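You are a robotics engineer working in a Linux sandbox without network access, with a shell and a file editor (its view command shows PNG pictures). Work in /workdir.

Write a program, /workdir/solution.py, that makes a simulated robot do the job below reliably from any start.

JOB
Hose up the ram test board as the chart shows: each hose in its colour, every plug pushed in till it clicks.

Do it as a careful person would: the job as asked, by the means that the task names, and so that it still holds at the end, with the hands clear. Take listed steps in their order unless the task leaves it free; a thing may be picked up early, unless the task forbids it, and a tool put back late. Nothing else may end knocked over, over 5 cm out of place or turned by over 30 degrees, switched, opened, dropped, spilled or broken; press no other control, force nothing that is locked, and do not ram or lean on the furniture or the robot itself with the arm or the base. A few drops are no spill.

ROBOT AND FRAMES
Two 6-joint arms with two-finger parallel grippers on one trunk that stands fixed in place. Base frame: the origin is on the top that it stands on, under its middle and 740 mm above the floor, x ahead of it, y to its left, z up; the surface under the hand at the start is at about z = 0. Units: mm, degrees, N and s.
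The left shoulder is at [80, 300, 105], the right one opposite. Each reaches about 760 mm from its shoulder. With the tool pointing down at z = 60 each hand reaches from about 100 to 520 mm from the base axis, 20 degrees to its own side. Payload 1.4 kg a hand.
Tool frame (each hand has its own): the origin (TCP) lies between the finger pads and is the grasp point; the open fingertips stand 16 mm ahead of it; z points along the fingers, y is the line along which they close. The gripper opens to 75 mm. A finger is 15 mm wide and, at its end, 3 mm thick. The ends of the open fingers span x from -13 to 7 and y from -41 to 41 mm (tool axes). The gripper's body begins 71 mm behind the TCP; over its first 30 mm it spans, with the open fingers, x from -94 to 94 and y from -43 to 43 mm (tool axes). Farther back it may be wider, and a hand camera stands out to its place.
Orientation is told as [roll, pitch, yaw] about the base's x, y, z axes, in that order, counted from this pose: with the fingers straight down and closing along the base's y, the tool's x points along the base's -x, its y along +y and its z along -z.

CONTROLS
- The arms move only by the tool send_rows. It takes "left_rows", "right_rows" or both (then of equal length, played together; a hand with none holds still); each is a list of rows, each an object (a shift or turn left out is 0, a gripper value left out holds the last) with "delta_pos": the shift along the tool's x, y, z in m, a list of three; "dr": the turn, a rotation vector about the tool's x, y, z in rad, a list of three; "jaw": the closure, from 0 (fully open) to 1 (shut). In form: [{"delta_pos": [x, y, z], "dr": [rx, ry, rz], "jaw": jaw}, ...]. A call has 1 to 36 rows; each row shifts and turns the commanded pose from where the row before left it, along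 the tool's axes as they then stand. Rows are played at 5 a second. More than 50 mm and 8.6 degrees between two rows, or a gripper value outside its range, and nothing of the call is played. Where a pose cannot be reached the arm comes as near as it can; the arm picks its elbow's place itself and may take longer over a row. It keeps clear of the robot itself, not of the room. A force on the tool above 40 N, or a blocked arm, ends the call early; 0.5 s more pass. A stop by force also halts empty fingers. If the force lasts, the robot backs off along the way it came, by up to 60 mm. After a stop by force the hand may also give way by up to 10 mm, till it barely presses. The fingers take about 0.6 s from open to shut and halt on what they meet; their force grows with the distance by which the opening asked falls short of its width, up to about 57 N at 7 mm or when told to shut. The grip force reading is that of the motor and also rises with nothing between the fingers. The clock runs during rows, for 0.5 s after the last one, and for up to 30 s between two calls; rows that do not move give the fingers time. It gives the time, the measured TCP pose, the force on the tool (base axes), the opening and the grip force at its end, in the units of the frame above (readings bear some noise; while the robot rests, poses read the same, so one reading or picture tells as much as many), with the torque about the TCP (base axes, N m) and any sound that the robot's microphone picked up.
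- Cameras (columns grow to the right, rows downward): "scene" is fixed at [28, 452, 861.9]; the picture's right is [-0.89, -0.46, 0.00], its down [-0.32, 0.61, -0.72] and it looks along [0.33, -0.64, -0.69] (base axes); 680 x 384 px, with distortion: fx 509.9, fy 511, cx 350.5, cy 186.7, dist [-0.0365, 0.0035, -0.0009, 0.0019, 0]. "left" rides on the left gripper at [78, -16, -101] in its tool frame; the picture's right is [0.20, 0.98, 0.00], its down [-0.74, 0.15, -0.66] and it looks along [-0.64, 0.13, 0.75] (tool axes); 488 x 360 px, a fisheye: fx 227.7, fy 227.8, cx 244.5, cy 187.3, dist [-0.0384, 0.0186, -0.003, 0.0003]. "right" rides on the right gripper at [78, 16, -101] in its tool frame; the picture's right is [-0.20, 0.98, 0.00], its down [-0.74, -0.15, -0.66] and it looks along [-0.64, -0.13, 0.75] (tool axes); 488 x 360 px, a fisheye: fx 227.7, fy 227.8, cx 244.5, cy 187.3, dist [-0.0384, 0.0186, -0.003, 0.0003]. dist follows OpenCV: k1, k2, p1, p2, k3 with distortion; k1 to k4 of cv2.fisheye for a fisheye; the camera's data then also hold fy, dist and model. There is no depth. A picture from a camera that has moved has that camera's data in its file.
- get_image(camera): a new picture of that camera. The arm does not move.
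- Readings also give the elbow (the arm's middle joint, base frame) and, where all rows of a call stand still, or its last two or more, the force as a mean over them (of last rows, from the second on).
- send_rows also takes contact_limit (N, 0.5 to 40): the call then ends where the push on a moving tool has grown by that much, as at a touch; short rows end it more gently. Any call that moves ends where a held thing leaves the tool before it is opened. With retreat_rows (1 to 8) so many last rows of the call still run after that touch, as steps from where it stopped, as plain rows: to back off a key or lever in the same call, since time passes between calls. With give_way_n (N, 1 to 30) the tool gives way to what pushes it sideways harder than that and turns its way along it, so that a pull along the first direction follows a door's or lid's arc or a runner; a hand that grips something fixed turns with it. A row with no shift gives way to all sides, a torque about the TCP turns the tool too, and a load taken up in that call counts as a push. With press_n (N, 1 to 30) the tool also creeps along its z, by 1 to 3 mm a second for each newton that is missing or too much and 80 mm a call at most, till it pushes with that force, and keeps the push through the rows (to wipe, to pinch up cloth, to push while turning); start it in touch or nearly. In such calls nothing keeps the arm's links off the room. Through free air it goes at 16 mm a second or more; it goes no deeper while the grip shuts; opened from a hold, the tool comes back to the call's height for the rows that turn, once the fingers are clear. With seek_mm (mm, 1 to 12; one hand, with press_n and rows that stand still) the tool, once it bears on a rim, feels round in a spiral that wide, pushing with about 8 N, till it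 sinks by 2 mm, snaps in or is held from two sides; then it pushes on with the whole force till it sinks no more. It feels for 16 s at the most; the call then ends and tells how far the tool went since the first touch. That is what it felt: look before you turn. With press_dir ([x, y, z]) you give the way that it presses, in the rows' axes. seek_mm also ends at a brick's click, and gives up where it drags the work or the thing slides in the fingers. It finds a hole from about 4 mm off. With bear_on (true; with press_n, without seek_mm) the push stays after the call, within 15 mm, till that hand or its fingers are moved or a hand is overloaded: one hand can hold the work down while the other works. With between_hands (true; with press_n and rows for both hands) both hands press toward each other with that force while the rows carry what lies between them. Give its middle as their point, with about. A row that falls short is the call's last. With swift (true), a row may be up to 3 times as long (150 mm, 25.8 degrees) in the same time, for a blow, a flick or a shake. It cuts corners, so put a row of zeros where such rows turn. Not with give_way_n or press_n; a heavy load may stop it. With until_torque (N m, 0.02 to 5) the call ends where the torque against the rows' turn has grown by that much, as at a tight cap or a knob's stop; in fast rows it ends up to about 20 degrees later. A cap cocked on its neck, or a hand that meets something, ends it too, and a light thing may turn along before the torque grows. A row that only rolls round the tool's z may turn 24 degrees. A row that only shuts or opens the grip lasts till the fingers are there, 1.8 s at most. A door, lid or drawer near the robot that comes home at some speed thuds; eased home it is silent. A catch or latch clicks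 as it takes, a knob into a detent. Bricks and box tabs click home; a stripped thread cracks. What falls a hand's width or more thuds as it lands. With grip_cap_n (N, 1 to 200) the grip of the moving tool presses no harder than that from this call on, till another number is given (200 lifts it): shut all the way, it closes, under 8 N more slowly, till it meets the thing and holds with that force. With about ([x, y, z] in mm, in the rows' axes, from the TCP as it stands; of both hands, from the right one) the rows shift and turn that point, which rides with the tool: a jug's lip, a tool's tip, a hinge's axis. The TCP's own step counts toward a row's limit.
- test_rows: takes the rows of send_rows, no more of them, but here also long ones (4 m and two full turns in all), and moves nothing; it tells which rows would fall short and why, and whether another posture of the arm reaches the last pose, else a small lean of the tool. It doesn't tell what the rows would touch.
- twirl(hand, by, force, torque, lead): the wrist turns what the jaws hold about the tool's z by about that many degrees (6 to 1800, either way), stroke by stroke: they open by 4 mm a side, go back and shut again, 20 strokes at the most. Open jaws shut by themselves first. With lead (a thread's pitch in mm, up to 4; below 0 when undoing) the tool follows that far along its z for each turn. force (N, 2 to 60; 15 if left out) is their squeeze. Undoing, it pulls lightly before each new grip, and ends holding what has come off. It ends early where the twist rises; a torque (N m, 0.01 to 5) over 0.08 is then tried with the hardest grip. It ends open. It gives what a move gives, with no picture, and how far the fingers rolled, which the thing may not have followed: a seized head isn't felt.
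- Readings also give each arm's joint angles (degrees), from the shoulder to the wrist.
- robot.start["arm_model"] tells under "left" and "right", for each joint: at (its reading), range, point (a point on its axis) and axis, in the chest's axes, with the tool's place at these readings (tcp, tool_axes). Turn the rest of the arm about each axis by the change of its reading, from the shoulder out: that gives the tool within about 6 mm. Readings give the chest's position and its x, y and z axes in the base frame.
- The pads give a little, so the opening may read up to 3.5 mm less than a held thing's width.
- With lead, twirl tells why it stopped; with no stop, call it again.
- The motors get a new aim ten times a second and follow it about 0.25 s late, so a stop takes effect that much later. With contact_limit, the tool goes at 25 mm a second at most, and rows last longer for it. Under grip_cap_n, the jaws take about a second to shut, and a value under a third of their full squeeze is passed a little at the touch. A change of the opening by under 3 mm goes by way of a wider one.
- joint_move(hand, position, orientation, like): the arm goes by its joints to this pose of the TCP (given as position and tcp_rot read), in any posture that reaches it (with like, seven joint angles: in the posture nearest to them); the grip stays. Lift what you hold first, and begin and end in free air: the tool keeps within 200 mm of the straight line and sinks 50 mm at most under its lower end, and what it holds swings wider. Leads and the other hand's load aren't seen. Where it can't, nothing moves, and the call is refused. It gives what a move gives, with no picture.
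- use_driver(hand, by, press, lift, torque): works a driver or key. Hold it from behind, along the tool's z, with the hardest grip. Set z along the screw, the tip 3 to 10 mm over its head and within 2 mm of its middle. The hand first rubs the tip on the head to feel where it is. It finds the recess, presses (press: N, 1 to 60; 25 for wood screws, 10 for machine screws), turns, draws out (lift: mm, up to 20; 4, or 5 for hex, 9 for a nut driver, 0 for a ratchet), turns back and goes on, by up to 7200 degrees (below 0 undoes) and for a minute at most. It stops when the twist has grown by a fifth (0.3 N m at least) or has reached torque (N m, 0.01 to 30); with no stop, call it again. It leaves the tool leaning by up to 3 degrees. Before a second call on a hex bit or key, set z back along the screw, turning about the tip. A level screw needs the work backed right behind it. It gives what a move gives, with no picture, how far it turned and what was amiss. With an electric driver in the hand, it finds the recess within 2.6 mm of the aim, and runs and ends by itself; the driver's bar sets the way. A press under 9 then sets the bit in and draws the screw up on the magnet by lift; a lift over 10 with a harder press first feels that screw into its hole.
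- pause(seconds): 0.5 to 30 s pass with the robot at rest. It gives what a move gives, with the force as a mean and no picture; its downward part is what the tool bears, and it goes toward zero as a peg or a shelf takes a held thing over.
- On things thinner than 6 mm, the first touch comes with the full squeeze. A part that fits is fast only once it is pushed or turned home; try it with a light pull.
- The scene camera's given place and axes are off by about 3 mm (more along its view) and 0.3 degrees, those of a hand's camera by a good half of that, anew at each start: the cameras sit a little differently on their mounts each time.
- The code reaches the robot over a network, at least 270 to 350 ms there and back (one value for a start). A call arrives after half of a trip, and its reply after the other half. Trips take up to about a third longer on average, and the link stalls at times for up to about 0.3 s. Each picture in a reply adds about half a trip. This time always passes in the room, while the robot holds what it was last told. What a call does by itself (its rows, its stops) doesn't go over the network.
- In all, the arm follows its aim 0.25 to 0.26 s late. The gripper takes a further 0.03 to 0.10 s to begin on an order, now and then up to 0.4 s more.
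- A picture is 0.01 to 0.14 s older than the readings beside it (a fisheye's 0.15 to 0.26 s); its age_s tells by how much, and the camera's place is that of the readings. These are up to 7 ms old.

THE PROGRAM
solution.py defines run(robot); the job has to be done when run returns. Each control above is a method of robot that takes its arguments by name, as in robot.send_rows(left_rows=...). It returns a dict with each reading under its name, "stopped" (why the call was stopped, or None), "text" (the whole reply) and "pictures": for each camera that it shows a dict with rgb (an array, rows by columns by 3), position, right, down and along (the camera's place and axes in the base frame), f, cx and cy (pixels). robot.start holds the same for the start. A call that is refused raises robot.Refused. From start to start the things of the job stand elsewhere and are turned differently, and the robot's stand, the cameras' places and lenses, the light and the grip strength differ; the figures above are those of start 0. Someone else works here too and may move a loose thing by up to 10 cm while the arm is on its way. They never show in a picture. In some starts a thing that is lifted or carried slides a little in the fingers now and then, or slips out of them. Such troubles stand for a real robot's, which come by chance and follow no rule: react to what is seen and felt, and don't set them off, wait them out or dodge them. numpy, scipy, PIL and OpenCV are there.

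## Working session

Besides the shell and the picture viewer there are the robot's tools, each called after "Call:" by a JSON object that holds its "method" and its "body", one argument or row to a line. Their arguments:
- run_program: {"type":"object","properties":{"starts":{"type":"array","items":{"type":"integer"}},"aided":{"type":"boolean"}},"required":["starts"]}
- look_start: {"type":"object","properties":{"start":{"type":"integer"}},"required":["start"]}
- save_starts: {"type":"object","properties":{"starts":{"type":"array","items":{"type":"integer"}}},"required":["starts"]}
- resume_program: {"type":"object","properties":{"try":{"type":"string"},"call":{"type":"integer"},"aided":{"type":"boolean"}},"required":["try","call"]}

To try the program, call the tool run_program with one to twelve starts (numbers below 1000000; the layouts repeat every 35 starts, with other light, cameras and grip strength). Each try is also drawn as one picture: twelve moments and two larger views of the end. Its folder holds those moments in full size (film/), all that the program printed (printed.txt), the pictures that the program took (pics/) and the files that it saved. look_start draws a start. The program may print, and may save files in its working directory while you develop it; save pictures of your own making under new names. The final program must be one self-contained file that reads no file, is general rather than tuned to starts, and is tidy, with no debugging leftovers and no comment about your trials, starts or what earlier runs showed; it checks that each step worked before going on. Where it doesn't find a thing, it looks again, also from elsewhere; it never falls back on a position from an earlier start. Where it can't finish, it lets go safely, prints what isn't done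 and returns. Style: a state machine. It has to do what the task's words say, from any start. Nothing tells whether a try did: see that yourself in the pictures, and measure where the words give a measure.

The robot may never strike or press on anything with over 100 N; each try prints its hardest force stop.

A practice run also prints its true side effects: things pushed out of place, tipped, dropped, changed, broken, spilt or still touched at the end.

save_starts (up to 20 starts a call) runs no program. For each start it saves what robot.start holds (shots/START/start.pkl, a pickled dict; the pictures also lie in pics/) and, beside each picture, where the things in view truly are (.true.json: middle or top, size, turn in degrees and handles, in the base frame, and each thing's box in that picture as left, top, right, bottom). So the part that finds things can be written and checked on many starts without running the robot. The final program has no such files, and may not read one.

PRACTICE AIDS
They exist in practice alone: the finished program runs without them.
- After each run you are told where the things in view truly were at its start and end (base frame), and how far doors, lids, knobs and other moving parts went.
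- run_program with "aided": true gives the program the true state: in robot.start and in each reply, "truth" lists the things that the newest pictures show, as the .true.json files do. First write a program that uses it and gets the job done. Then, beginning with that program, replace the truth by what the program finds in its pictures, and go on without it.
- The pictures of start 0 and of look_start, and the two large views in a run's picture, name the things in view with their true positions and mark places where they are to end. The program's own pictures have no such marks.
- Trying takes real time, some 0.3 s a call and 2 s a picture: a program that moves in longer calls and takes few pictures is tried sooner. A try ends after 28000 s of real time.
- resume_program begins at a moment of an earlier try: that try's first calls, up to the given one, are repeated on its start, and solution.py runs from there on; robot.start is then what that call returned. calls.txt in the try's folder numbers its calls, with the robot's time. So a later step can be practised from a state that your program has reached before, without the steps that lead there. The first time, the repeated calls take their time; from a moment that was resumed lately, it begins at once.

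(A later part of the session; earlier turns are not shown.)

```bash
cd /workdir; cat lib/30_room.py exp/00_dev.py exp/e9.py exp/e10.py exp/em.py mk.sh mk_all.sh ed.py
```

```text
# ---------------------------------------------------------------- shapes: hands, arms, hoses and what is in the way

HOSE_LENGTH, PLUG_LENGTH, PLUG_RADIUS, PIN_LENGTH = 290.0, 42.0, 7.5, 8.0
OPENING = 75.0

# Balls as x, y, z, radius and the room that they want; a finger's y counts from its pad.
FINGER = np.array([[x, r - 0.5, z, r, room] for z, r, room, xs in (
    (14, 2, 2, (2, -8)), (4, 4.5, 3, (1, -9, -18)), (-12, 8.5, 5, (-3, -17, -30)), (-32, 13.5, 7, (-8, -28, -46)),
    (-48, 14, 9, (-10, -35, -58, -80))) for x in xs])
PALM = np.array([[x, y, -70, 19, 10] for x in (-14, -45, -77) for y in (-31, 0, 31)]
                + [[-44, 0, z, 30, 12] for z in (-105, -140)]
                + [[25, 5, -120, 11, 10], [55, 10, -115, 11, 10], [85, 16, -110, 18, 10]], float)
LINK_RADII = np.array([38, 35, 35, 40, 36, 36, 48, 52, 55, 42, 42, 42, 50, 50], float)
FINGERS, HAND, NEAR_LINKS = 2 * len(FINGER), 2 * len(FINGER) + len(PALM), 4
KEEP_OFF = np.r_[np.full(HAND, 11.0), np.full(len(LINK_RADII), 20.0)]  # each ball's margin toward the other arm

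# Boxes in the board's frame, as two corners: its plate and blocks, then the wall and the neighbours.
BLOCKS = np.array([[[-97, -180, -50], [97, 180, 10]], [[29, -178, 0], [71, 178, 42]],
                   [[-81, -134, 0], [-39, 76, 44]], [[-39, -110, 0], [-12, 10, 38]], [[-88, 124, 0], [-35, 164, 44]]], float)
AROUND = np.array([[[325, -2000, 0], [900, 2000, 900]], [[-130, 540, 0], [900, 2000, 70]],
                   [[110, 480, 0], [900, 2000, 300]], [[-50, -2000, 0], [900, -500, 900]]], float)
CHART, CHART_SLOPE = np.array([[120, -218, -50], [400, 218, 270]], float), 0.45
TRUNK = np.array([[0, 0, 20, 60], [0, 0, 55, 58], [0, 0, 90, 52]] + [[-0.3 * s, 0, 120 + s, 36] for s in range(0, 500, 35)])
PLATES = np.array([[[30, 195, 0], [90, 405, 55]], [[30, -405, 0], [90, -195, 55]]], float)

Shape = namedtuple('Shape', 'centres radii room tool')


def hand_balls(hand, opening):
    finger = FINGER + [0, opening / 2, 0, 0, 0]
    return np.concatenate([finger, finger * [1, -1, 1, 1, 1], PALM * [1, SIDE[hand], 1, 1, 1]])


def arm_shape(hand, q, opening):
    """The balls that stand for an arm, and its tool's pose."""
    joints, axes, T = chain(hand, q)
    shoulder, elbow, bend, wrist = np.moveaxis(joints, -2, 0)
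    motor, base = -SIDE[hand] * axes[..., 3, :], FOOT[hand] + 0 * wrist
    crook = np.cross(unit(bend - elbow), axes[..., 0, :])
    links = [wrist, wrist + 35 * motor, wrist + 62 * motor, bend]
    links += [bend + t * (elbow - bend) + s * crook for t, s in ((0.2, 9), (0.4, 18), (0.64, 40), (0.88, 50))]
    links += [elbow + t * (shoulder - elbow) for t in (0, 0.25, 0.5, 0.75)] + [base, base - 54 * UP]
    parts = hand_balls(hand, opening)
    return Shape(np.concatenate([apply(T, parts[:, :3]), np.stack(links, -2)], -2), np.r_[parts[:, 3], LINK_RADII],
                 np.r_[parts[:, 4], np.full(len(links), 15.0)], T)


def box_distance(points, box):
    d = np.abs(points - box.mean(0)) - (box[1] - box[0]) / 2
    return norm(np.maximum(d, 0)) + np.minimum(np.maximum(np.maximum(d[..., 0], d[..., 1]), d[..., 2]), 0)


def ball_distance(points, centres, radii):
    """From each point to the nearest of the balls."""
    a, b = points.astype(np.float32), centres.astype(np.float32)
    squares = dot(a, a)[..., None] + dot(b, b)[..., None, :] - 2 * a @ np.swapaxes(b, -1, -2)
    return (np.sqrt(np.maximum(squares, 0)) - np.asarray(radii, np.float32)).min(-1)


def cramp(hand, q, shape, extra=0.0):
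    """How near an arm is to itself, to the plates under the arms and to the ends of its ranges: at 1 it is stuck."""
    centres, radii, far = shape.centres[..., :HAND, :], shape.radii[:HAND], slice(HAND + NEAR_LINKS + 1, None)
    own = (ball_distance(centres, shape.centres[..., far, :], shape.radii[far]) - radii).min(-1)
    plates = (np.minimum(*(box_distance(centres, box) for box in PLATES)) - radii).min(-1)
    wrist_out = dot(shape.centres[..., HAND, :] - FOOT[hand], toward(SIDE[hand] * q[..., 0]))
    return np.max([(55 + extra / 2 - own) / 23, (24 + extra / 2 - plates) / 15, (75 - wrist_out) / 45, (10 - slack(q)) / 8], 0)


def along(plug, s):
    """The point on a plug's axis s behind its tip. A plug's pose has its origin at the tip and z toward the hose."""
    return plug[..., :3, 3] + s * plug[..., :3, 2]


def leaning(plug):
    """The way that a hose leaves a held plug: it is bent somewhat away from the hand, along the plug's x."""
    return unit(plug[..., :3, 2] + 0.35 * plug[..., :3, 0])


def curve(*knots):
    t = np.linspace(0.15, 1, 14)[:, None]
    return np.hstack([(1 - t) ** 3, 3 * t * (1 - t) ** 2, 3 * t * t * (1 - t), t ** 3]) @ np.stack(np.broadcast_arrays(*knots), -2)


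def hanging(plug, drift=None):
    """The tip of the far plug of a hose that dangles from this one, and points along that hose.

    Drift is how far that tip was seen to be off its usual place: outward, sideways and up."""
    lean = leaning(plug)
    rise, rises = np.degrees(np.arcsin(np.clip(lean[..., 2], -1, 1))), [-90, -65, -20, 10, 40, 70]
    out, drop = np.interp(rise, rises, [0, 60, 110, 128, 136, 132]), np.interp(rise, rises, [353, 338, 300, 268, 235, 205])
    offset = np.stack([out, 0 * out, -drop], -1) + (0 if drift is None else drift)
    tip = along(plug, 21) + (about(2, heading(lean)) @ offset[..., None])[..., 0]
    return tip, curve(along(plug, PLUG_LENGTH), along(plug, PLUG_LENGTH) + 90 * lean, tip + 220 * UP, tip)


def spanned(a, b):
    """Points along a hose between two plugs."""
    stiff = PLUG_LENGTH + np.maximum(230 - 0.6 * norm(along(a, 77) - along(b, 77)), 90)[..., None]
    return curve(along(a, PLUG_LENGTH), along(a, stiff), along(b, stiff), along(b, PLUG_LENGTH))


def tension(a, b):
    """How taut a hose between two plugs is, or how far it is drawn back over a hand that holds one: 1 is too much."""
    way = unit(along(b, 77) - along(a, 77))
    backs = np.maximum([-dot(way, a[..., :3, 0]), dot(way, b[..., :3, 0])], 0)
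    stiff = 35 + 75 * backs
    needed = stiff.sum(0) + norm(along(a, PLUG_LENGTH + stiff[0, ..., None]) - along(b, PLUG_LENGTH + stiff[1, ..., None]))
    return np.maximum((needed - HOSE_LENGTH + 40) / 65, 0.92 * backs.max(0))


def hooking(plug, other):
    """A cost for a hose that leads off sideways from a held plug, and so may catch on the corner of the hand's body."""
    way = ((along(other, 77) - along(plug, 77))[..., None, :] @ plug[..., :3, :3])[..., 0, :]
    return np.abs(heading(way) / 55) ** 3


def arch(a, b):
    """Balls along a hose that stands between the ports at a and b; they grow toward the top, since it may lean."""
    t = np.linspace(0, np.pi, 21)[:, None]
    height = 2 * HOSE_LENGTH / np.pi - norm(b - a) / 2 - 4
    return np.hstack([(a + b) / 2 + np.cos(t) * (a - b) / 2 + UP * (PLUG_LENGTH - PIN_LENGTH + height * np.sin(t)),
                      4 + 0.2 * height * np.sin(t)])


class Room:
    """The things that stand still: table, board, chart, the robot's trunk and the hoses that are in."""

    def __init__(self, survey):
        self.survey, self.chart = survey, CHART * [1, 3, 1]
        self.links, self.anchor = [], None  # the ports of the hoses that are in, and of one that is in with one plug
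        self.parked = None  # the port in whose mouth that hose's other plug stands
        self.reached_for = None  # the port of a plug that is to be taken, and so is not in the way

    def board_found(self):
        self.chart = CHART

    @property
    def free(self):
        return np.array([not any(port in link for link in (*self.links, (self.anchor, self.parked))) for port in PORTS])

    @property
    def standing(self):
        """The ports whose plugs are to be left alone."""
        return [port for port, free in zip(PORTS, self.free) if not free and port != self.reached_for]

    def seated(self, port):
        """The pose of a plug that is home in a port; as no hand holds it, it has no x and y."""
        return pose(np.diag(UP), self.survey.port(port) - PIN_LENGTH * UP)

    def to_chart(self, points):
        p = apply(inv(self.survey.board()), points)
        return 0.91 * box_distance(p - CHART_SLOPE * p[..., 2:] * [1, 0, 0], self.chart)

    def things(self, points):
        """Distance from the nearest hard thing on the table."""
        p, d = apply(inv(self.survey.board()), points), self.to_chart(points)
        for box in (*BLOCKS, *AROUND):
            d = np.minimum(d, box_distance(p, box))
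        d = np.minimum(d, ball_distance(points, TRUNK[:, :3], TRUNK[:, 3]))
        plugs = [PORTS[port] + height * UP for port in self.standing for height in (7, 17, 27)]
        if plugs:
            d = np.minimum(d, ball_distance(p, np.array(plugs), PLUG_RADIUS))
        return d

    def hard(self, points):
        return np.minimum(self.things(points), points[..., 2])

    def resting(self, points):
        """These points, each at the height of the axis of a plug that lies there on the table or the board."""
        p, z = apply(inv(self.survey.board()), points)[..., :2], 0.0
        for low, high in BLOCKS:
            z = np.maximum(z, high[2] * ((p > low[:2]) & (p < high[:2])).all(-1))
        return points * [1, 1, 0] + np.multiply.outer(z + PLUG_RADIUS, UP)

    def soft(self, points):
        """Distance from the nearest hose that is in."""
        links = self.links + [(self.anchor, self.parked)] * bool(self.anchor and self.parked)
        if not links:
            return np.full(points.shape[:-1], 999.0)
        balls = np.concatenate([arch(*map(self.survey.port, link)) for link in links])
        return ball_distance(points, balls[:, :3], balls[:, 3])

    def squash(self, hand, tools):
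        """How hard a hand at each of these poses bears on the hoses that are in.

        They are stiffest near their plugs, and the hand's body, unlike its fingers, may hook them."""
        balls, total = hand_balls(hand, 2 * PLUG_RADIUS), np.zeros(tools.shape[:-2])
        for link, part in product(self.links, (balls, balls[FINGERS:])):
            points = arch(*map(self.survey.port, link))[:, :3]
            from_plug = HOSE_LENGTH / 2 - np.abs(np.linspace(-0.5, 0.5, len(points))) * HOSE_LENGTH
            depth = np.maximum(8 - ball_distance(apply(inv(tools), points), part[:, :3], part[:, 3]), 0)
            total += depth @ (80 / (1200 + from_plug ** 2))
        return total

    def leeway(self, points, ends, balls, above=0.0):
        """How near the lines from near these points to their ends come to a ball or, above that height, a thing."""
        line = (points + 18 * unit(ends - points))[..., None, :]
        line = line + np.linspace(0, 1, 24)[:, None] ** 1.5 * (ends[..., None, :] - line)
        return np.minimum(ball_distance(line, *balls), np.where(line[..., 2] > above, self.things(line), 99)).min(-1)


import os, time, pickle, re, traceback
np.set_printoptions(precision=1, suppress=True, linewidth=200)
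START = int(re.findall(r'start(\d+)', os.getcwd())[-1]) if 'start' in os.getcwd() else 0
LOGF = open('log.txt', 'a'); SPY = None; PICS = {}; T0 = time.time()
def log(*a):
    print(f'[{SPY.n} {SPY.t:.0f}]' if SPY else '', *a, file=LOGF, flush=True)
class Spy:
    def __init__(s, robot):
        global SPY; SPY = s
        s.robot = robot; s.start = robot.start; s.Refused = robot.Refused; s.truth = robot.start.get('truth') or []; s.n = 0; s.t = 0; s.keys = set(robot.start)
    def __getattr__(s, name):
        def call(**kw):
            s.n += 1
            try: r = getattr(s.robot, name)(**kw)
            except s.Refused as e: log('   REFUSED', name, str(e)[:200]); raise
            s.t = r.get('t') or s.t
            if r.get('truth'): s.truth = r['truth']
            new = {k: r[k] for k in r if k not in s.keys and 'joints allow' not in k and k != 'taken' and 'mean force' not in k and 'stop' not in k and 'first touch' not in k and str(r[k]) != 'snap'}
            if new or r.get('stopped') and 'seek_mm' not in kw: log('   call', name, (r.get('stopped') or '')[:90], str(new)[:300])
            s.last = r
            return r
        return call
def plugs(colour=''):
    return sorted([t for t in SPY.truth if t['name'].endswith('hose plug') and t['name'].startswith(colour)], key=lambda t: t['centre'][0])
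def brief(ps): return [([int(v) for v in t['centre']], int(t['yaw']), t['tilt']) for t in ps]
_look = Rig.look; TAG = ['']
def look(self, hand, reach=12):
    p = _look(self, hand, reach)
    PICS[SPY.n] = dict({k: v for k, v in p.__dict__.items() if k not in ('rgb', 'shares')}, tag=TAG[0], x=self.survey.x.copy(), truth=SPY.truth, mounts=self.survey.mounts)
    p.n = SPY.n; pickle.dump(PICS, open('pics.pkl', 'wb'))
    a = self.arms[hand]
    if TAG[0] == 'calibrate' and not p.ports: log('look', hand, TAG[0], p.ports, self.survey.x[:3], 'lag', a.joints() - a.aim)
    return p
Rig.look = look
def explain(rig, joints):
    out = []
    for hand, q in joints.items():
        c, r, room, T = arm_shape(hand, q, rig.arms[hand].reading('opening')); o = OTHER[hand]
        oc, orad, _, _ = arm_shape(o, joints.get(o, rig.arms[o].goal()), rig.arms[o].reading('opening'))
        for name, d in (('hard', rig.room.hard(c[:-2]) - r[:-2]), ('arm', ball_distance(c[:-2], oc, orad) - r[:-2]), ('soft', rig.room.soft(c[:-2]) - r[:-2]), ('own', ball_distance(c[:HAND], c[HAND + NEAR_LINKS + 1:], r[HAND + NEAR_LINKS + 1:]) - r[:HAND])):
            if d.min() < 15: out.append(f'{name} {d.min():.0f}@{d.argmin()}')
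        out.append(f'{hand} {q.round()} tcp {T[:3, 3].round()} slack {slack(q):.0f};')
    shapes = {h: arm_shape(h, joints.get(h, a.goal()), a.reading('opening')) for h, a in rig.arms.items()}
    return ' '.join(out) + f' crowd {rig.crowding(joints):.2f} hose {rig.hose_crowding(joints, shapes, False):.2f} cramp {max(cramp(h, q, shapes[h]) for h, q in joints.items()):.2f}'
_route = Rig.route
def route(self, goals):
    try: way = _route(self, goals)
    except Setback:
        log('NO ROUTE from', explain(self, {h: self.arms[h].goal() for h in goals}), '\n   to', explain(self, goals))
        import sys; L = sys.exc_info()[2].tb_next.tb_frame.f_locals
        for a, b in zip(L['way'], L['way'][1:]):
            ln = L['line'](a, b); t = L['tight'](ln, 0); log('   edge', len(ln), explain(self, dict(zip(goals, ln[t.argmax()]))))
        raise
    Q = {h: np.concatenate([np.linspace(a[h], b[h], 15) for a, b in zip(way, way[1:])]) for h in goals}; t = self.crowding(Q); i = t.argmax()
    if t[i] > max(0.55, t[0] + 0.05, t[-1] + 0.05): log('   tight way', TAG[0], f'{i}/{len(t)} ends {t[0]:.2f} {t[-1]:.2f}', explain(self, {h: q[i] for h, q in Q.items()}))
    return way
Rig.route = route

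JOB = None
def parts_of(job): return dict(job=job, rig=job.rig, survey=job.survey, room=job.room, left=job.arms['left'], right=job.arms['right'])
def snapshot(job, name):
    D = {k: {a: v for a, v in o.__dict__.items() if a not in ('rig', 'arms', 'survey', 'room', 'robot')} for k, o in parts_of(job).items()}
    D['rig']['state'] = {k: v for k, v in job.rig.state.items() if k != 'pictures'}
    for k in ('seats', 'hung'):
        v = D['job'][k]; D['job'][k] = v and ([tuple(s) for s in v] if k == 'seats' else tuple(v))
    pickle.dump((name, D, SPY.t, SPY.truth), open(f'snap_{SPY.n}.pkl', 'wb'))
def restore(robot, run, n):
    name, D, t, truth = pickle.load(open(f'/workdir/runs/{run}/snap_{n}.pkl', 'rb'))
    robot.start = pickle.load(open('/workdir/shots/0/start.pkl', 'rb')); job = Job(robot); robot.keys |= set(robot.start); robot.n = n; robot.t = t; robot.truth = truth
    for k, o in parts_of(job).items(): o.__dict__.update(D[k])
    job.seats = job.seats and [Seat(*s) for s in job.seats]; job.hung = job.hung and Hung(*job.hung)
    FOOT.update({h: job.survey.foot(h, job.survey.x) for h in SIDE})
    first = [getattr(job, name)]; decide = job.decide
    def once(): return first.pop() if first else decide()
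    once.__name__ = 'decide'; job.decide = once
    return job
def main(robot, limit=1e9, patience=6, resume=None):
    global JOB, PATIENCE, LIMIT
    robot = Spy(robot); job = JOB = restore(robot, *resume) if resume else Job(robot)
    PATIENCE = patience; LIMIT = limit + robot.t
    try: job.run()
    except TimeoutError: pass
    except Exception: log(traceback.format_exc())
    log('END left', len(job.hoses), 'real', round(time.time() - T0), 'cpu', round(time.process_time()))
def traced(name):
    f = getattr(Job, name)
    def g(self, *a, **k):
        TAG[0] = name; t = time.process_time()
        if name not in ('plan', 'find_board', 'calibrate'): snapshot(self, name)
        if name not in ('search', 'plan'): log('STATE', name, self.hoses[0] if self.hoses else '', self.holders(), self.room.anchor or '')
        try: return f(self, *a, **k)
        except (Setback, SPY.Refused) as e: log('  SETBACK', name, str(e)[:150], 'line', [fr.lineno for fr in traceback.extract_tb(e.__traceback__)][1:], [fr.name for fr in traceback.extract_tb(e.__traceback__)][2:]); raise
    g.__name__ = name; setattr(Job, name, g)
for _n in 'find_board calibrate plan search pick hand_over lift_clear let_go plug_first plug_second retake unplug check finish'.split(): traced(_n)
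def near_truth(plug):
    c = along(plug, 21); ps = plugs()
    if not ps: return ''
    t = min(ps, key=lambda t: norm(c - t['centre'])); return f"truth {t['name'][:5]} {np.array(t['centre']) - c} tilt {t['tilt']} yaw {t['yaw']}"
_inspect = Job.inspect
def inspect(self, hand, guess, radius):
    log('  inspect', hand, along(guess, 21), f'hd {heading(guess[:3, 2]):.0f}')
    try: plug, pictures = _inspect(self, hand, guess, radius)
    except Setback: log('  lost; truth', brief(plugs(self.colour))); raise
    log('  found', along(plug, 21), 'off', along(plug, 21) - along(guess, 21), f'hd {heading(plug[:3, 2]):.0f} tilt {np.degrees(np.arccos(plug[2, 2])):.0f} scores', [round(float(score_of([p], self.colour, plug)), 2) for p in pictures], near_truth(plug))
    for p in pictures: PICS[p.n]['plug'] = plug
    if self.rig.dangling: P = self.held(); log(f'  held {P[:3, 3]} x_z {P[2, 0]:.2f} rise {np.degrees(np.arcsin(P[2, 2])):.0f} drift', (plug[:3, 3] - hanging(P)[0]) @ about(2, heading(leaning(P))))
    return plug, pictures
Job.inspect = inspect
_refine = refine
def refine(pictures, colour, plug, level=False):
    out = _refine(pictures, colour, plug, level)
    if len(pictures) == 4 or len(pictures) == 1 and TAG[0] == 'pick': PICS[pictures[-1].n]['plug'] = out; log('  exact', along(out, 21) - along(plug, 21), f'{np.degrees(norm(out[:3, 2] - plug[:3, 2])):.1f}', [round(float(score_of([p], colour, out)), 2) for p in pictures])
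    return out
_take = Job.take
def take(self, hand, plug, pictures, tool, opening):
    try: _take(self, hand, plug, pictures, tool, opening)
    finally:
        a = self.arms[hand]; T = a.tool()
        log('  take', hand, 'op', a.reading('opening'), f'hd {heading(T[:3, 1]) - 90:.0f}', '' if a.grip is None else f'slant {slant_of(a.grip):.0f} at {along(a.grip, BITE)} tipz {apply(T, [[-13, 0, 16], [7, 0, 16]])[:, 2].min():.1f} crowd {self.rig.crowding({hand: a.goal()}, reaching=True):.2f}')
        if a.grip is not None and len(self.holders()) == 2 and TAG[0] == 'hand_over':
            o = self.arms[OTHER[hand]]; P = o.tool() @ o.grip; log(f'  twist {130 * self.twist_cost(o.hand, P, heading(T[:3, 2])) ** .5:.0f} holder at {P[:3, 3]} rise {np.degrees(np.arcsin(P[2, 2])):.0f} hd {heading(P[:3, 2]):.0f}')
Job.take = take
def tipstate(arm, truth=False):
    port = JOB.survey.port(JOB.seat(arm.hand).port); P = arm.tool() @ arm.grip; R = about(2, heading(arm.tool()[:3, 2]))
    s = f"{(P[:3, 3] - port) @ R} lean {np.degrees(P[:3, 2] @ R)[:2]} op {arm.reading('opening')} {SPY.last.get('heard') or ''}"
    if truth and plugs():
        SPY.get_image(camera=arm.hand); t = min(plugs(), key=lambda t: norm(along(P, 21) - t['centre'])); s += f" truth {(t['centre'] - along(P, 21)) @ R} z {t['centre'][2]} tilt {t['tilt']}"
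    return s
_feel, _push, _sync = Arm.feel, Arm.push, Arm.sync
def feel(self, plug, radius, rows):
    log('  PORT', JOB.seat(self.hand).port, self.hand, f'hd {heading(self.tool()[:3, 2]):.0f} slant {slant_of(self.grip):.0f} hover', tipstate(self, True), '|', explain(self.rig, {self.hand: self.goal()}))
    _feel(self, plug, radius, rows); log('   felt', radius, tipstate(self))
def push(self, plug, force, tilt):
    _push(self, plug, force, tilt); log('   push', force, tipstate(self, 'snap' not in str(SPY.last.get('heard'))))
def sync(self):
    was, q, t = self.adrift, self.joints(), SPY.t; _sync(self)
    if was: log('   sync', self.hand, self.joints() - q, round(SPY.t - t, 1))
Arm.feel, Arm.push, Arm.sync = feel, push, sync

_jaws = Arm.jaws
def jaws(self, opening):
    out = _jaws(self, opening)
    if not opening and not PLUG_GRIP < out < MORE_THAN_PLUG:
        SPY.get_image(camera=self.hand); T = self.tool(); log('  closure', out, 'truth in tool', [(apply(inv(T), t['centre']).round(), t['name'][:4]) for t in plugs() if norm(t['centre'] - T[:3, 3]) < 70])
    return out
Arm.jaws = jaws
_choose = Rig.choose
def choose(self, poses, cost, limit=0.7, **options):
    out = _choose(self, poses, cost, limit, **options)
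    import sys; who = sys._getframe(1).f_code.co_name
    if out[0] is None and who in ('stations', 'meeting', 'approach', 'hoist', 'view', 'rest') + WATCH:
        if not len(cost): log('  NO CANDIDATES', who); return out
        J = {h: inverse(h, T if T.ndim == 4 else T[:, None]) for h, T in poses.items()}; sl = np.min([slack(q).min(1) for q in J.values()], 0); ok = np.flatnonzero(sl > 10 - 8 * limit)[:1500]
        if not len(ok): log('  NO CHOICE', who, 'best slack', sl.max().round(1), {h: q[sl.argmax()][slack(q[sl.argmax()]).argmin()] for h, q in J.items()}); return out
        t = self.crowding({h: q[ok] for h, q in J.items()}, **options); i = t.max(1).argmin()
        log('  NO CHOICE', who, len(ok), t[i].round(2).tolist(), explain(self, {h: q[ok[i], t[i].argmax()] for h, q in J.items()}))
    return out
Rig.choose = choose; WATCH = ()

_make_plan = make_plan
def make_plan(rig, hoses, colours):
    order, seats = _make_plan(rig, hoses, colours)
    log('PLAN', [h[1] for h in order], [f'{s.hand} {s.port} hd {HEADINGS[s.costs.min(1).argmin()]:.0f} c {s.costs.min():.1f}' for s in seats]); return order, seats
_trace = trace; HOSE = [None]
def trace(pictures, colour, plug):
    HOSE[0] = out = _trace(pictures, colour, plug)
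    for p in pictures: PICS[p.n]['hose'] = out
    return out
_approach = Job.approach
def approach(self, hand, plug, costs, opening):
    steps, cost = _approach(self, hand, plug, costs, opening)
    if steps is not None:
        b = hand_balls(hand, 40.); log(f'  approach cost {cost:.1f} clear {ball_distance(apply(inv(steps[2]), HOSE[0]), b[:, :3], b[:, 3]).min() - 3:.0f} bulge {norm(apply(inv(plug), HOSE[0][-1])[:2]):.0f} slant {slant_of(inv(steps[2]) @ plug):.0f} tight {self.rig.crowding({hand: inverse(hand, steps)}, reaching=True, opening=opening).max():.2f}')
    return steps, cost
Job.approach = approach
_stations = Job.stations
def stations(self, hand, grip, steps, costs):
    st, wait = _stations(self, hand, grip, steps, costs); o = self.arms[OTHER[hand]]; P = forward(o.hand, wait) @ o.grip; H = st[2] @ grip
    log(f'  wait at {(P[:3, 3] - H[:3, 3]) @ H[:3, :3]} axis {P[:3, 2] @ H[:3, :3]} tension {tension(st[:3] @ grip, P[None] + 0 * st[:3]).max():.2f}', explain(self.rig, {hand: inverse(hand, st[2]), o.hand: wait})); return st, wait
Job.stations = stations
_is_bare = is_bare
def is_bare(picture, port):
    out = _is_bare(picture, port); i = norm(apply(JOB.survey.board(), PORT_POINTS) - port).argmin()
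    if out != JOB.room.free[i]: log('   port', list(PORTS)[i], 'BARE' if out else 'free but not seen so')
    return out
_play = Rig.play; DQ = []
def play(self, paths, opening=None, **options):
    n = {h: len(a.barred) for h, a in self.arms.items()}
    try: _play(self, paths, opening, **options)
    except Setback:
        for h in paths:
            if len(self.arms[h].barred) > n[h] or 'force' in (SPY.last.get('stopped') or '') or 'block' in (SPY.last.get('stopped') or ''):
                log('   CUT', explain(self, {h: self.arms[h].goal()}), 'path', paths[h][::max(len(paths[h]) // 4, 1)].round().tolist(), 'other', self.arms[OTHER[h]].goal(), 'F', self.arms[h].reading('force'))
        raise
    for h in paths: a = self.arms[h]; DQ.append((h, a.joints(), a.aim, a.reading('force'), a.reading('moment')))
    pickle.dump(DQ, open('dq.pkl', 'wb'))
    if SPY.t > LIMIT: raise TimeoutError
Rig.play = play; LIMIT = 1e9

def run(robot): main(robot, 2500, 20)

FAULTS = {107: [('inspect', 'hand_over', 3, 0)], 110: [('push_in', 'plug_first', 2, 0)], 114: [('push_in', 'plug_first', 3, 1)],
          126: [('seatings', 'plug_second', 2, 0)], 122: [('push_in', 'plug_second', 4, 0)], 103: [('push_in', 'plug_second', 1, 0), ('inspect', 'hand_over', 4, 0)]}
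def faulty(name):
    f = getattr(Job, name)
    def g(self, hand, *a, **k):
        for fault in FAULTS.get(START, []):
            if fault[:3] == (name, TAG[0], len(self.room.links)) and self.holders():
                FAULTS[START].remove(fault); h = self.holders()[0] if len(self.holders()) == 1 else OTHER[hand] if fault[3] else hand
                log('  INJECT', fault, h, self.arms[h].plug()[:3, 3])
                self.rig.take(SPY.send_rows(**{h + '_rows': [{'jaw': 0.55}] * 10 + [{'jaw': 1.0}] * 5})); log('   opening', self.arms[h].reading('opening'))
                break
        return f(self, hand, *a, **k)
    setattr(Job, name, g)
for _n in ('inspect', 'push_in', 'seatings'): faulty(_n)
def run(robot): main(robot, 2500, 20)

def run(robot): main(robot, 4000, 12)
#!/bin/bash
cd /workdir; cat lib/*.py exp/00_dev.py exp/$1.py > solution.py; python3 -c "import ast;ast.parse(open('solution.py').read())"
#!/bin/bash
cd /workdir; echo "$@" | tr ' ' '\n' | OMP_NUM_THREADS=1 OPENBLAS_NUM_THREADS=1 xargs -P2 -I{} sh -c 'python3 mock.py {} > /tmp/mock{}.out 2>&1'
for s in "$@"; do echo "$s: $(grep -h 'hoses known' /tmp/mock$s.out) $(grep -E 'STATE' /tmp/mock_start$s/log.txt | grep -v -E 'calibrate|find_board' | awk '{print $4}' | sed 's/hand_over/H/;s/pick/p/;s/plug_first/1/;s/plug_second/2/;s/let_go/LG/;s/lift_clear/LC/;s/lay_down/LD/;s/finish/F/;s/unplug/UP/;s/retake/RT/;s/check/C/' | tr -d '\n') $(tail -1 /tmp/mock_start$s/log.txt)"; grep SETBACK /tmp/mock_start$s/log.txt | cut -d' ' -f5- | cut -c1-110| sort | uniq -c; done
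def sub(path, old, new, count=1):
    path='/workdir/'+path; s=open(path).read(); assert old in s, (path, old); open(path,'w').write(s.replace(old,new,count))
def swap(path, start, end, new):
    path='/workdir/'+path; s=open(path).read(); a=s.index(start); b=s.index(end,a) if end else len(s); open(path,'w').write(s[:a]+new+s[b:])
```

```bash
cd /workdir; cat lib/20_survey.py lib/35_plugs.py
```

```text
# ---------------------------------------------------------------- the board, and the arms' true poses

PORTS = {'NOSE1': (55, 107, 41), 'TAIL1': (55, 27, 41), 'TAIL2': (55, -27, 41), 'NOSE2': (55, -107, 41), 'OUT': (-55, 145, 43),
         'P': (-55, 55, 43), 'A1': (-55, 13, 43), 'B1': (-55, -29, 43), 'A2': (-55, -71, 43), 'B2': (-55, -113, 43)}
PORT_POINTS = np.array(list(PORTS.values()), float)
PORT_HEIGHT = PORT_POINTS[:, 2].mean()


def ring_kernel(inner, outer, step):
    n = int(14 / step)
    r = np.hypot(*np.mgrid[-n:n + 1, -n:n + 1]) * step
    k = np.clip((r - inner) / step + 0.5, 0, 1) * np.clip((outer - r) / step + 0.5, 0, 1)
    return (k / k.sum()).astype(np.float32)


def find_rings(picture, T, grid):
    """Centres of the brass rings of free ports on a level grid, as seen from the camera pose T."""
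    step = norm(grid[0, 1] - grid[0, 0])
    im = picture.sample(grid, T=T)
    yellow = ((im[..., 0] + im[..., 1]) / 2 - im[..., 2]) / (cv2.blur(im.mean(2), (int(25 / step),) * 2) + 25)

    def mean(image, inner, outer):
        return cv2.filter2D(image, -1, ring_kernel(inner, outer, step))

    ring, hole = mean(yellow, 4.2, 7.8), mean(yellow, -1, 3)
    score = ring - 0.25 * hole - 0.75 * mean(yellow, 10, 13)
    clutter = np.sqrt(np.maximum(mean(yellow ** 2, 10.5, 13) - mean(yellow, 10.5, 13) ** 2, 0))
    peaks = (score == cv2.dilate(score, np.ones((11, 11)))) & (score - clutter > 0.04) & (ring - hole > 0.01)
    i, j = np.array(np.nonzero(peaks[1:-1, 1:-1])) + 1
    centres = grid[i, j]
    for before, after, axis in ((score[i - 1, j], score[i + 1, j], grid[1, 0] - grid[0, 0]),
                                (score[i, j - 1], score[i, j + 1], grid[0, 1] - grid[0, 0])):
        centres = centres + np.outer((before - after) / np.minimum(before - 2 * score[i, j] + after, -1e-9) / 2, axis)
    return centres


def is_bare(picture, port):
    """Whether the port at this place shows brass all round a dark hole."""
    centres, circle = level_grid(port, 3, 3, 0.75).reshape(-1, 1, 3), toward(np.arange(0, 360, 30))
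    ring, hole = picture.sample(centres + 5.8 * circle), picture.sample(centres + circle)
    yellow = ((ring[..., 0] + ring[..., 1]) / 2 - ring[..., 2]) / (ring.mean(-1) + 25)
    brass = (yellow.min(1) > 0.165) & (picture.sample(centres + 5.8 * circle, picture.shares['orange']).mean(1) < 0.15)
    return (brass & (np.sort(ring[..., 1], 1)[:, 1] > 1.08 * (hole[..., 1].mean(1) + 10))).any()


def match_rings(rings, ports, reach):
    """For each port the ring that it is in the best near-rigid fit (or -1), and the fit's score."""
    seen, model = rings[:, 0] + 1j * rings[:, 1], ports[:, 0] + 1j * ports[:, 1]
    pairs = np.argwhere(np.abs(seen[:, None] - model) < reach)
    best, match = 0.0, np.full(len(ports), -1)
    for n, (i, j) in enumerate(pairs):
        for k, l in pairs[:n]:
            scale = (seen[i] - seen[k]) / (model[j] - model[l]) if j != l else 0
            if abs(scale - 1) < 0.2:
                d = np.abs(((model - model[j]) * scale + seen[i])[:, None] - seen)
                score = np.exp(-(d.min(1) / 7) ** 2).sum() - 0.3 * abs(seen[i] - model[j]) / reach
                if score > best:
                    best, match = score, np.where(d.min(1) < 9, d.argmin(1), -1)
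    return match, best


class Survey:
    """Kalman estimate of the board's place, the joints' sag, and each arm's joint offsets, camera mount and foot."""

    BOARD, SAG = slice(0, 3), slice(3, 7)
    JOINTS = {'left': slice(7, 13), 'right': slice(22, 28)}
    MOUNT = {'left': slice(13, 19), 'right': slice(28, 34)}
    SHIFT = {'left': slice(19, 22), 'right': slice(34, 37)}
    WOBBLE = np.array([0.14] * 3 + [0.5] * 3)
    HOME = np.array([0.0, 25.0, 76.0, 80.0, 90.0, 0.0])

    def __init__(self, mounts):
        self.mounts = mounts
        arm = np.r_[0, 0.2, -0.7, np.zeros(9), 3, 0, 2.7]
        doubt = np.r_[0.5, 0.4, 0.5, 3.0, 2.0, 3.0, [0.15] * 3, [1.3] * 3, [1.5] * 3]
        self.x = np.r_[300, -120, 0, 0.06, 0.13, 0.2, 0.9, arm, arm]
        self.P = np.diag(np.r_[200, 200, 2, 0.02, 0.04, 0.1, 0.25, doubt, doubt] ** 2)

    def board(self, x=None):
        bx, by, yaw = (self.x if x is None else x)[self.BOARD]
        return pose(about(2, yaw), [bx, by, 0])

    def port(self, name):
        return apply(self.board(), PORTS[name])

    def error(self, hand, q, x=None):
        """By how much the true joint angles exceed their readings q."""
        x = self.x if x is None else x
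        return x[self.JOINTS[hand]] + (x[self.SAG] * gravity_torques(hand, q)) @ np.eye(6)[1:5]

    def mount(self, hand, x=None):
        return nudged(self.mounts[hand], (self.x if x is None else x)[self.MOUNT[hand]])

    def foot(self, hand, x):
        """An arm is mounted so that its joints' offsets turn the tool at its home pose, but hardly shift it."""
        read, true = forward(hand, self.HOME + np.outer([0, 1], x[self.JOINTS[hand]]))[:, :3, 3]
        return DRAWN_FOOT[hand] + read - true + x[self.SHIFT[hand]]

    def camera(self, hand, q, x):
        return shifted(forward(hand, q + self.error(hand, q, x)), self.foot(hand, x) - FOOT[hand]) @ self.mount(hand, x)

    def learn(self, hand, q, picture, free, reach):
        """Finds the free ports in a hand's picture, learns from them and sets the picture's true pose."""
        picture.T = self.camera(hand, q, self.x)
        ports = apply(self.board(), PORT_POINTS[free])
        grid = apply(self.board(), level_grid(UP * PORT_HEIGHT, 70 + reach, 160 + reach, 1.0))
        rings = find_rings(picture, picture.T, grid)
        match, score = match_rings(rings, ports, reach)
        if score < (5.2 if reach > 100 else 3.5 if reach > 20 else 1.5):
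            return 0
        x = np.r_[self.x, np.zeros(6)]
        P = np.diag(np.r_[np.zeros(len(self.x)), self.WOBBLE ** 2])
        P[:-6, :-6] = self.P
        prior, T = x.copy(), picture.T
        if reach > 100:
            x[:2] += (rings[match] - ports)[match >= 0, :2].mean(0)
        for final in (False, False, True):
            points, pixels = PORT_POINTS[free][match >= 0], picture.project(rings[match[match >= 0]], T).ravel()

            def predict(v):
                return picture.project(apply(self.board(v), points), nudged(self.camera(hand, q, v), v[-6:])).ravel()

            y, H = jacobian(predict, x, 0.01)
            noise = np.eye(len(y)) * (0.3 if final else 0.8) ** 2
            gain = P @ H.T @ np.linalg.inv(H @ P @ H.T + noise)
            x = prior + gain @ (pixels - y - H @ (prior - x))
            T = nudged(self.camera(hand, q, x), x[-6:])
            if not final:
                grid = apply(self.board(x), level_grid(UP * PORT_HEIGHT, 75, 165, 1.0))
                rings = find_rings(picture, T, grid)
                if len(rings) < 2:
                    return 0
                d = norm((apply(self.board(x), PORT_POINTS[free])[:, None] - rings)[..., :2])
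                match = np.where(d.min(1) < 3, d.argmin(1), -1)
                if (match >= 0).sum() < 2:
                    return 0
        if np.sqrt(np.mean((predict(x) - pixels) ** 2)) > 1.0 or np.abs(x[-6:] / self.WOBBLE).max() > 4:
            return 0
        self.x, self.P, picture.T = x[:-6], (P - gain @ H @ P)[:-6, :-6], T
        FOOT.update({side: self.foot(side, self.x) for side in SIDE})
        return len(points)



# ---------------------------------------------------------------- seeing plugs

WOOD = np.array([165.0, 130.0, 90.0])
SLEEVE_MIDDLE = 31.0


def wood_colour(rgb):
    """The middle colour of the bench top in a picture, if it shows enough of it."""
    pixels = rgb[::3, ::3].reshape(-1, 3).astype(float)
    r, g, b = pixels.T
    wood = pixels[(g > 60) & (r > 1.03 * g) & (r < 1.55 * g) & (b < 0.85 * g) & (b > 0.45 * g)]
    return np.median(wood, 0) if len(wood) > 0.08 * len(pixels) else None


def shares(rgb):
    """For each hose colour, and for bare metal, how much each pixel of a balanced picture belongs to it."""
    def behind(image):
        return cv2.morphologyEx(cv2.blur(image, (3, 3)), cv2.MORPH_CLOSE, cv2.getStructuringElement(cv2.MORPH_ELLIPSE, (35, 35)))

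    r, g, b = rgb.astype(np.float32).transpose(2, 0, 1)
    top, warmth = np.maximum(np.maximum(r, g), b) + 1, (r - b) / (r + b + 20)
    ground = np.clip(behind(warmth), -0.2, 0.27)
    orange = np.clip(((r - g) / (r + g + 20) - 0.15) / 0.14, 0, 1)
    blue = np.clip(((ground - warmth) / (ground + 0.5) - 0.31) / 0.31, 0, 1)
    dark = np.clip((np.log(np.minimum(behind(top), 170) / top) - 0.2) / 0.4, 0, 1)
    black = dark * np.clip((0.245 - warmth) / 0.09, 0, 1) * (1 - cv2.dilate(np.maximum(blue, orange), np.ones((3, 3))))
    metal = np.clip((0.26 - np.abs(warmth)) / 0.13, 0, 1) * np.clip((top - 65) / 35, 0, 1)
    return {'orange': orange, 'blue': blue, 'black': black, 'metal': metal, 'shade': -np.log(np.minimum(top, 190) + 10)}


def patch(lengths, widths, radius=0.0):
    """Points on a plug: behind its tip, to its side, and toward the eye, as far as they lie on a round of that radius."""
    return np.array([[s, u, np.sqrt(max(radius ** 2 - u ** 2, 0))] for s in lengths for u in widths])


# Pairs of patches, in the hose's colour and beside it: both sides of the sleeve, both of the hose, and the sleeve's end.
PATCHES = [patch(lengths, side * np.array(widths))
           for lengths, pair in (((26, 29, 32, 35), ((2.5, 4.2, 5.5), (7.5, 9.0))), ((45, 50, 55, 60, 65), ((0.5, 2.0), (4.0, 5.6))))
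           for side in (1, -1) for widths in pair]
PATCHES += [patch((23.1, 24.8), (-4, -1.3, 1.3, 4), 6.5), patch((20.9, 19.2), (-4, -1.3, 1.3, 4), 7.0)]
PATCH_POINTS = np.concatenate(PATCHES) - [SLEEVE_MIDDLE, 0, 0]
PATCH_MEANS = np.repeat(np.diag([1 / len(p) for p in PATCHES]), [len(p) for p in PATCHES], 0)
METAL_POINTS = np.concatenate([patch((3, 7), (0,), 2.2), patch((13, 16, 19), (-2.5, 2.5), 7.0)]) - [SLEEVE_MIDDLE, 0, 0]


def features(picture, colour, centres, axes):
    """For plugs with their sleeves at these centres: the contrast of each pair of patches, and the metal's showing."""
    side = unit(np.cross(axes, picture.T[:3, 3] - centres))
    frames = np.stack([axes, side, np.cross(side, axes)], 1)
    points = centres[:, None] + PATCH_POINTS @ frames
    own = picture.sample(points, picture.shares[colour]) @ PATCH_MEANS
    contrast = own[:, ::2] - own[:, 1::2]
    if colour == 'black':  # it may stand before dark things, so any step in shade counts
        shade = picture.sample(points, picture.shares['shade']) @ PATCH_MEANS
        step = shade[:, ::2] - shade[:, 1::2]
        contrast = 1.45 * step / (np.abs(step) + [0.45, 0.45, 0.25, 0.25, 0.45]) * own[:, [0, 2, 8]].mean(1, keepdims=True)
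    metal = picture.sample(centres[:, None] + METAL_POINTS @ frames, picture.shares['metal']).mean(1)
    return np.column_stack([contrast, np.clip(metal / 0.5, 0.35 * np.clip(2 * axes[:, 2] - 0.4, 0, 1), 1)])


def likeness(pictures, colour, centres, axes):
    """Near 1 for a plug that shows well in all the pictures, and about a half or less where there is none."""
    parts = np.concatenate([[features(p, colour, centres[i:i + 4000], axes[i:i + 4000]) for p in pictures]
                            for i in range(0, len(centres), 4000)], 1)
    parts = (parts + np.sqrt(parts * parts + 0.04)) / 2
    return np.exp((np.log(parts) @ [0.2, 0.2, 0.11, 0.11, 0.2, 0.18]).mean(0))


def plug_pose(centre, axis):
    side = unit(np.cross(UP + [1e-6, 0, 0], axis))
    return pose(np.column_stack([np.cross(side, axis), side, axis]), centre - SLEEVE_MIDDLE * axis)


def score_of(pictures, colour, plug):
    return likeness(pictures, colour, along(plug, SLEEVE_MIDDLE)[None], plug[None, :3, 2])[0]


def refine(pictures, colour, plug, level=False):
    """The best pose near this one, by a shrinking random search; a level plug keeps its height."""
    freedom = np.array([1, 1, 0 if level else 1])
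    mean, root = np.r_[along(plug, SLEEVE_MIDDLE), plug[:3, 2]], np.diag(np.r_[3.0 * freedom, 0.15 * freedom])
    for _ in range(10):
        tries = mean + RANDOM.normal(size=(300, 6)) @ root.T
        tries[:, 3:] = unit(tries[:, 3:])
        best = tries[np.argsort(-likeness(pictures, colour, tries[:, :3], tries[:, 3:]))[:40]]
        mean = best.mean(0)
        root = np.linalg.cholesky(np.cov(best.T) + 0.15 * root @ root.T + 1e-9 * np.eye(6))
    return plug_pose(mean[:3], unit(mean[3:]))


def find_plugs(pictures, colour, points, axes, count, level=False):
    """Scores and poses of plugs with their sleeve near one of the points and their hose along one of the axes."""
    def filled(offsets):
        return np.min([np.concatenate([p.sample(part[:, None] + offsets @ p.T[:3, :3].T, p.shares[colour]).mean(1)
                                       for part in np.array_split(points, len(points) // 30000 + 1)])
                       for p in pictures], 0) if len(points) else np.zeros(0)

    points = points[filled(np.zeros((1, 3))) > 0.4]
    ring = toward(np.arange(0, 360, 45))
    blob = filled(4 * ring) - 0.6 * filled(14 * ring)
    points = points[np.argsort(-blob)[:min(600, (blob > 0.25).sum())]]
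    if not len(points):
        return []
    scores = likeness(pictures, colour, np.repeat(points, len(axes), 0), np.tile(axes, (len(points), 1)))
    scores, found = scores.reshape(len(points), -1), []
    while len(found) < count and scores.max() > 0.25:
        i, j = np.unravel_index(scores.argmax(), scores.shape)
        plug = refine(pictures, colour, plug_pose(points[i], axes[j]), level)
        found.append((score_of(pictures, colour, plug), plug))
        scores[(norm(points - points[i]) < 8) | (norm(points - along(plug, SLEEVE_MIDDLE)) < 14)] = 0
    return sorted(found, key=lambda item: -item[0])


def trace(pictures, colour, plug):
    """Points along the first stretch of a plug's hose, by a beam search for a thin line in all the pictures."""
    paths, ways, scores = along(plug, PLUG_LENGTH)[None, None], plug[None, :3, 2], np.zeros(1)
    for _ in range(8):
        parents = np.resize(np.arange(len(paths)), 6000)
        new = unit(ways[parents] + RANDOM.normal(0, 0.17, (len(parents), 3)))
        points = paths[parents, -1:] + new[:, None] * np.array([[4.7], [9.3], [14.0]])
        scores = scores[parents] - 2 * norm(new - ways[parents]) ** 2
        for p in pictures:
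            side, image = 6 * unit(np.cross(new, p.T[:3, 3] - points[:, 1]))[:, None], p.shares[colour]
            beside = np.maximum(p.sample(points + side, image), p.sample(points - side, image))
            scores += np.maximum(p.sample(points, image) - beside, 0).mean(1)
        best = np.argsort(-scores)[:150]
        paths, ways, scores = np.concatenate([paths[parents], points], 1)[best], new[best], scores[best]
    return paths[:30].mean(0)


def clutter(picture, plug):
    """How much of the places for the fingers, on both sides of a lying plug, is taken by hoses."""
    places = apply(plug, [[4, side * y, s] for side in (1, -1) for y in (11, 14, 17) for s in (16, 21, 26, 31)])
    return sum(picture.sample(places[None], picture.shares[colour]).mean() for colour in ('orange', 'blue', 'black'))


def hidden(picture, points, room):
    """Whether each point lies outside the picture, or behind something."""
    eye, off = picture.T[:3, 3], picture.project(points) - picture.centre
    outside = (norm(off) > 0.485 * picture.rgb.shape[1]) | (off[..., 1] < 3 - picture.centre[1])
    centres, radii = (np.concatenate(parts) for parts in zip(*picture.arms))
    far = norm(centres - eye) > radii + 25
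    return outside | (room.leeway(points, eye + 0 * points, (centres[far], radii[far]), 12) < 1)


# ---------------------------------------------------------------- holding plugs

BITE, HOVER = 29.0, 55.0
SLANTS = np.arange(55.0, 64.1, 3.0)  # at others, the hand's body meets the hose or its camera the table
SLANT_COSTS = np.abs(SLANTS - 61) / 4
HEADINGS = np.arange(-180.0, 180.0, 5.0)


def grip_at(slant, depth=7.0):
    """A plug's pose in the tool's frame. When the plug stands upright, the fingers lean by slant from straight down."""
    R = np.swapaxes(facing(0, slant), -1, -2)
    return pose(R, np.array([-5, 0, depth]) - BITE * R[..., 2])


def squeezed(grip):
    """The pose that a plug between the open fingers takes when they shut, with its x pointing away from the hand."""
    R = facing(0, slant_of(grip)).T @ about(2, 180 * (slant_of(grip) < 0))
    return pose(R, along(grip, BITE) * [1, 0, 1] - BITE * R[:, 2])


def slant_of(grip):
    return np.degrees(np.arctan2(-grip[..., 0, 2], -grip[..., 2, 2]))


def holding(plugs, headings, grip):
    """Tool poses that hold plugs with this grip, turned about the plugs' axes."""
    return plugs @ pose(about(2, headings), np.zeros(3)) @ inv(grip)


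def approaches(plug, headings, slants, depth, upright=0.0):
    """Tool poses on the way to a plug: hovering, close to it, and round it. Upright eases the slant farther off."""
    ease = np.clip(90 * np.sign(slants) - slants, -upright, upright)
    return np.stack([backed(holding(plug, headings, grip_at(slants + ease, depth)), HOVER),
                     holding(plug, headings, grip_at(slants + ease / 4, depth) @ pose(np.eye(3), np.multiply.outer(
                         np.sign(slants), [20, 0, 0]))),
                     holding(plug, headings, grip_at(slants, depth))], -3)


def bulge(hand, plug, hose):
    """For each heading and slant, a cost for how near a hand that takes this plug comes to the points of its hose."""
    points, balls = apply(inv(holding(plug, HEADINGS[:, None], grip_at(SLANTS))), hose), hand_balls(hand, 40.0)
    return (np.maximum(11 - ball_distance(points, balls[:, :3], balls[:, 3]).min(-1), 0) / 5) ** 2


def twist(plugs, far_headings, finals, span):
    """By how much a hose ends up twisted that hangs from these plugs and is taken by its far plug at these headings.

    Finals are the headings that the near and the far plug end with, and span that of the way between their ports."""
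    start = heading(leaning(plugs))
    across = (toward(start + 90)[..., None, :] @ plugs[..., :3, :3])[..., 0, :]
    return wrap(finals[0] + heading(across) - start - 90) + wrap(finals[1] - far_headings) - 2 * wrap(span - start)
```

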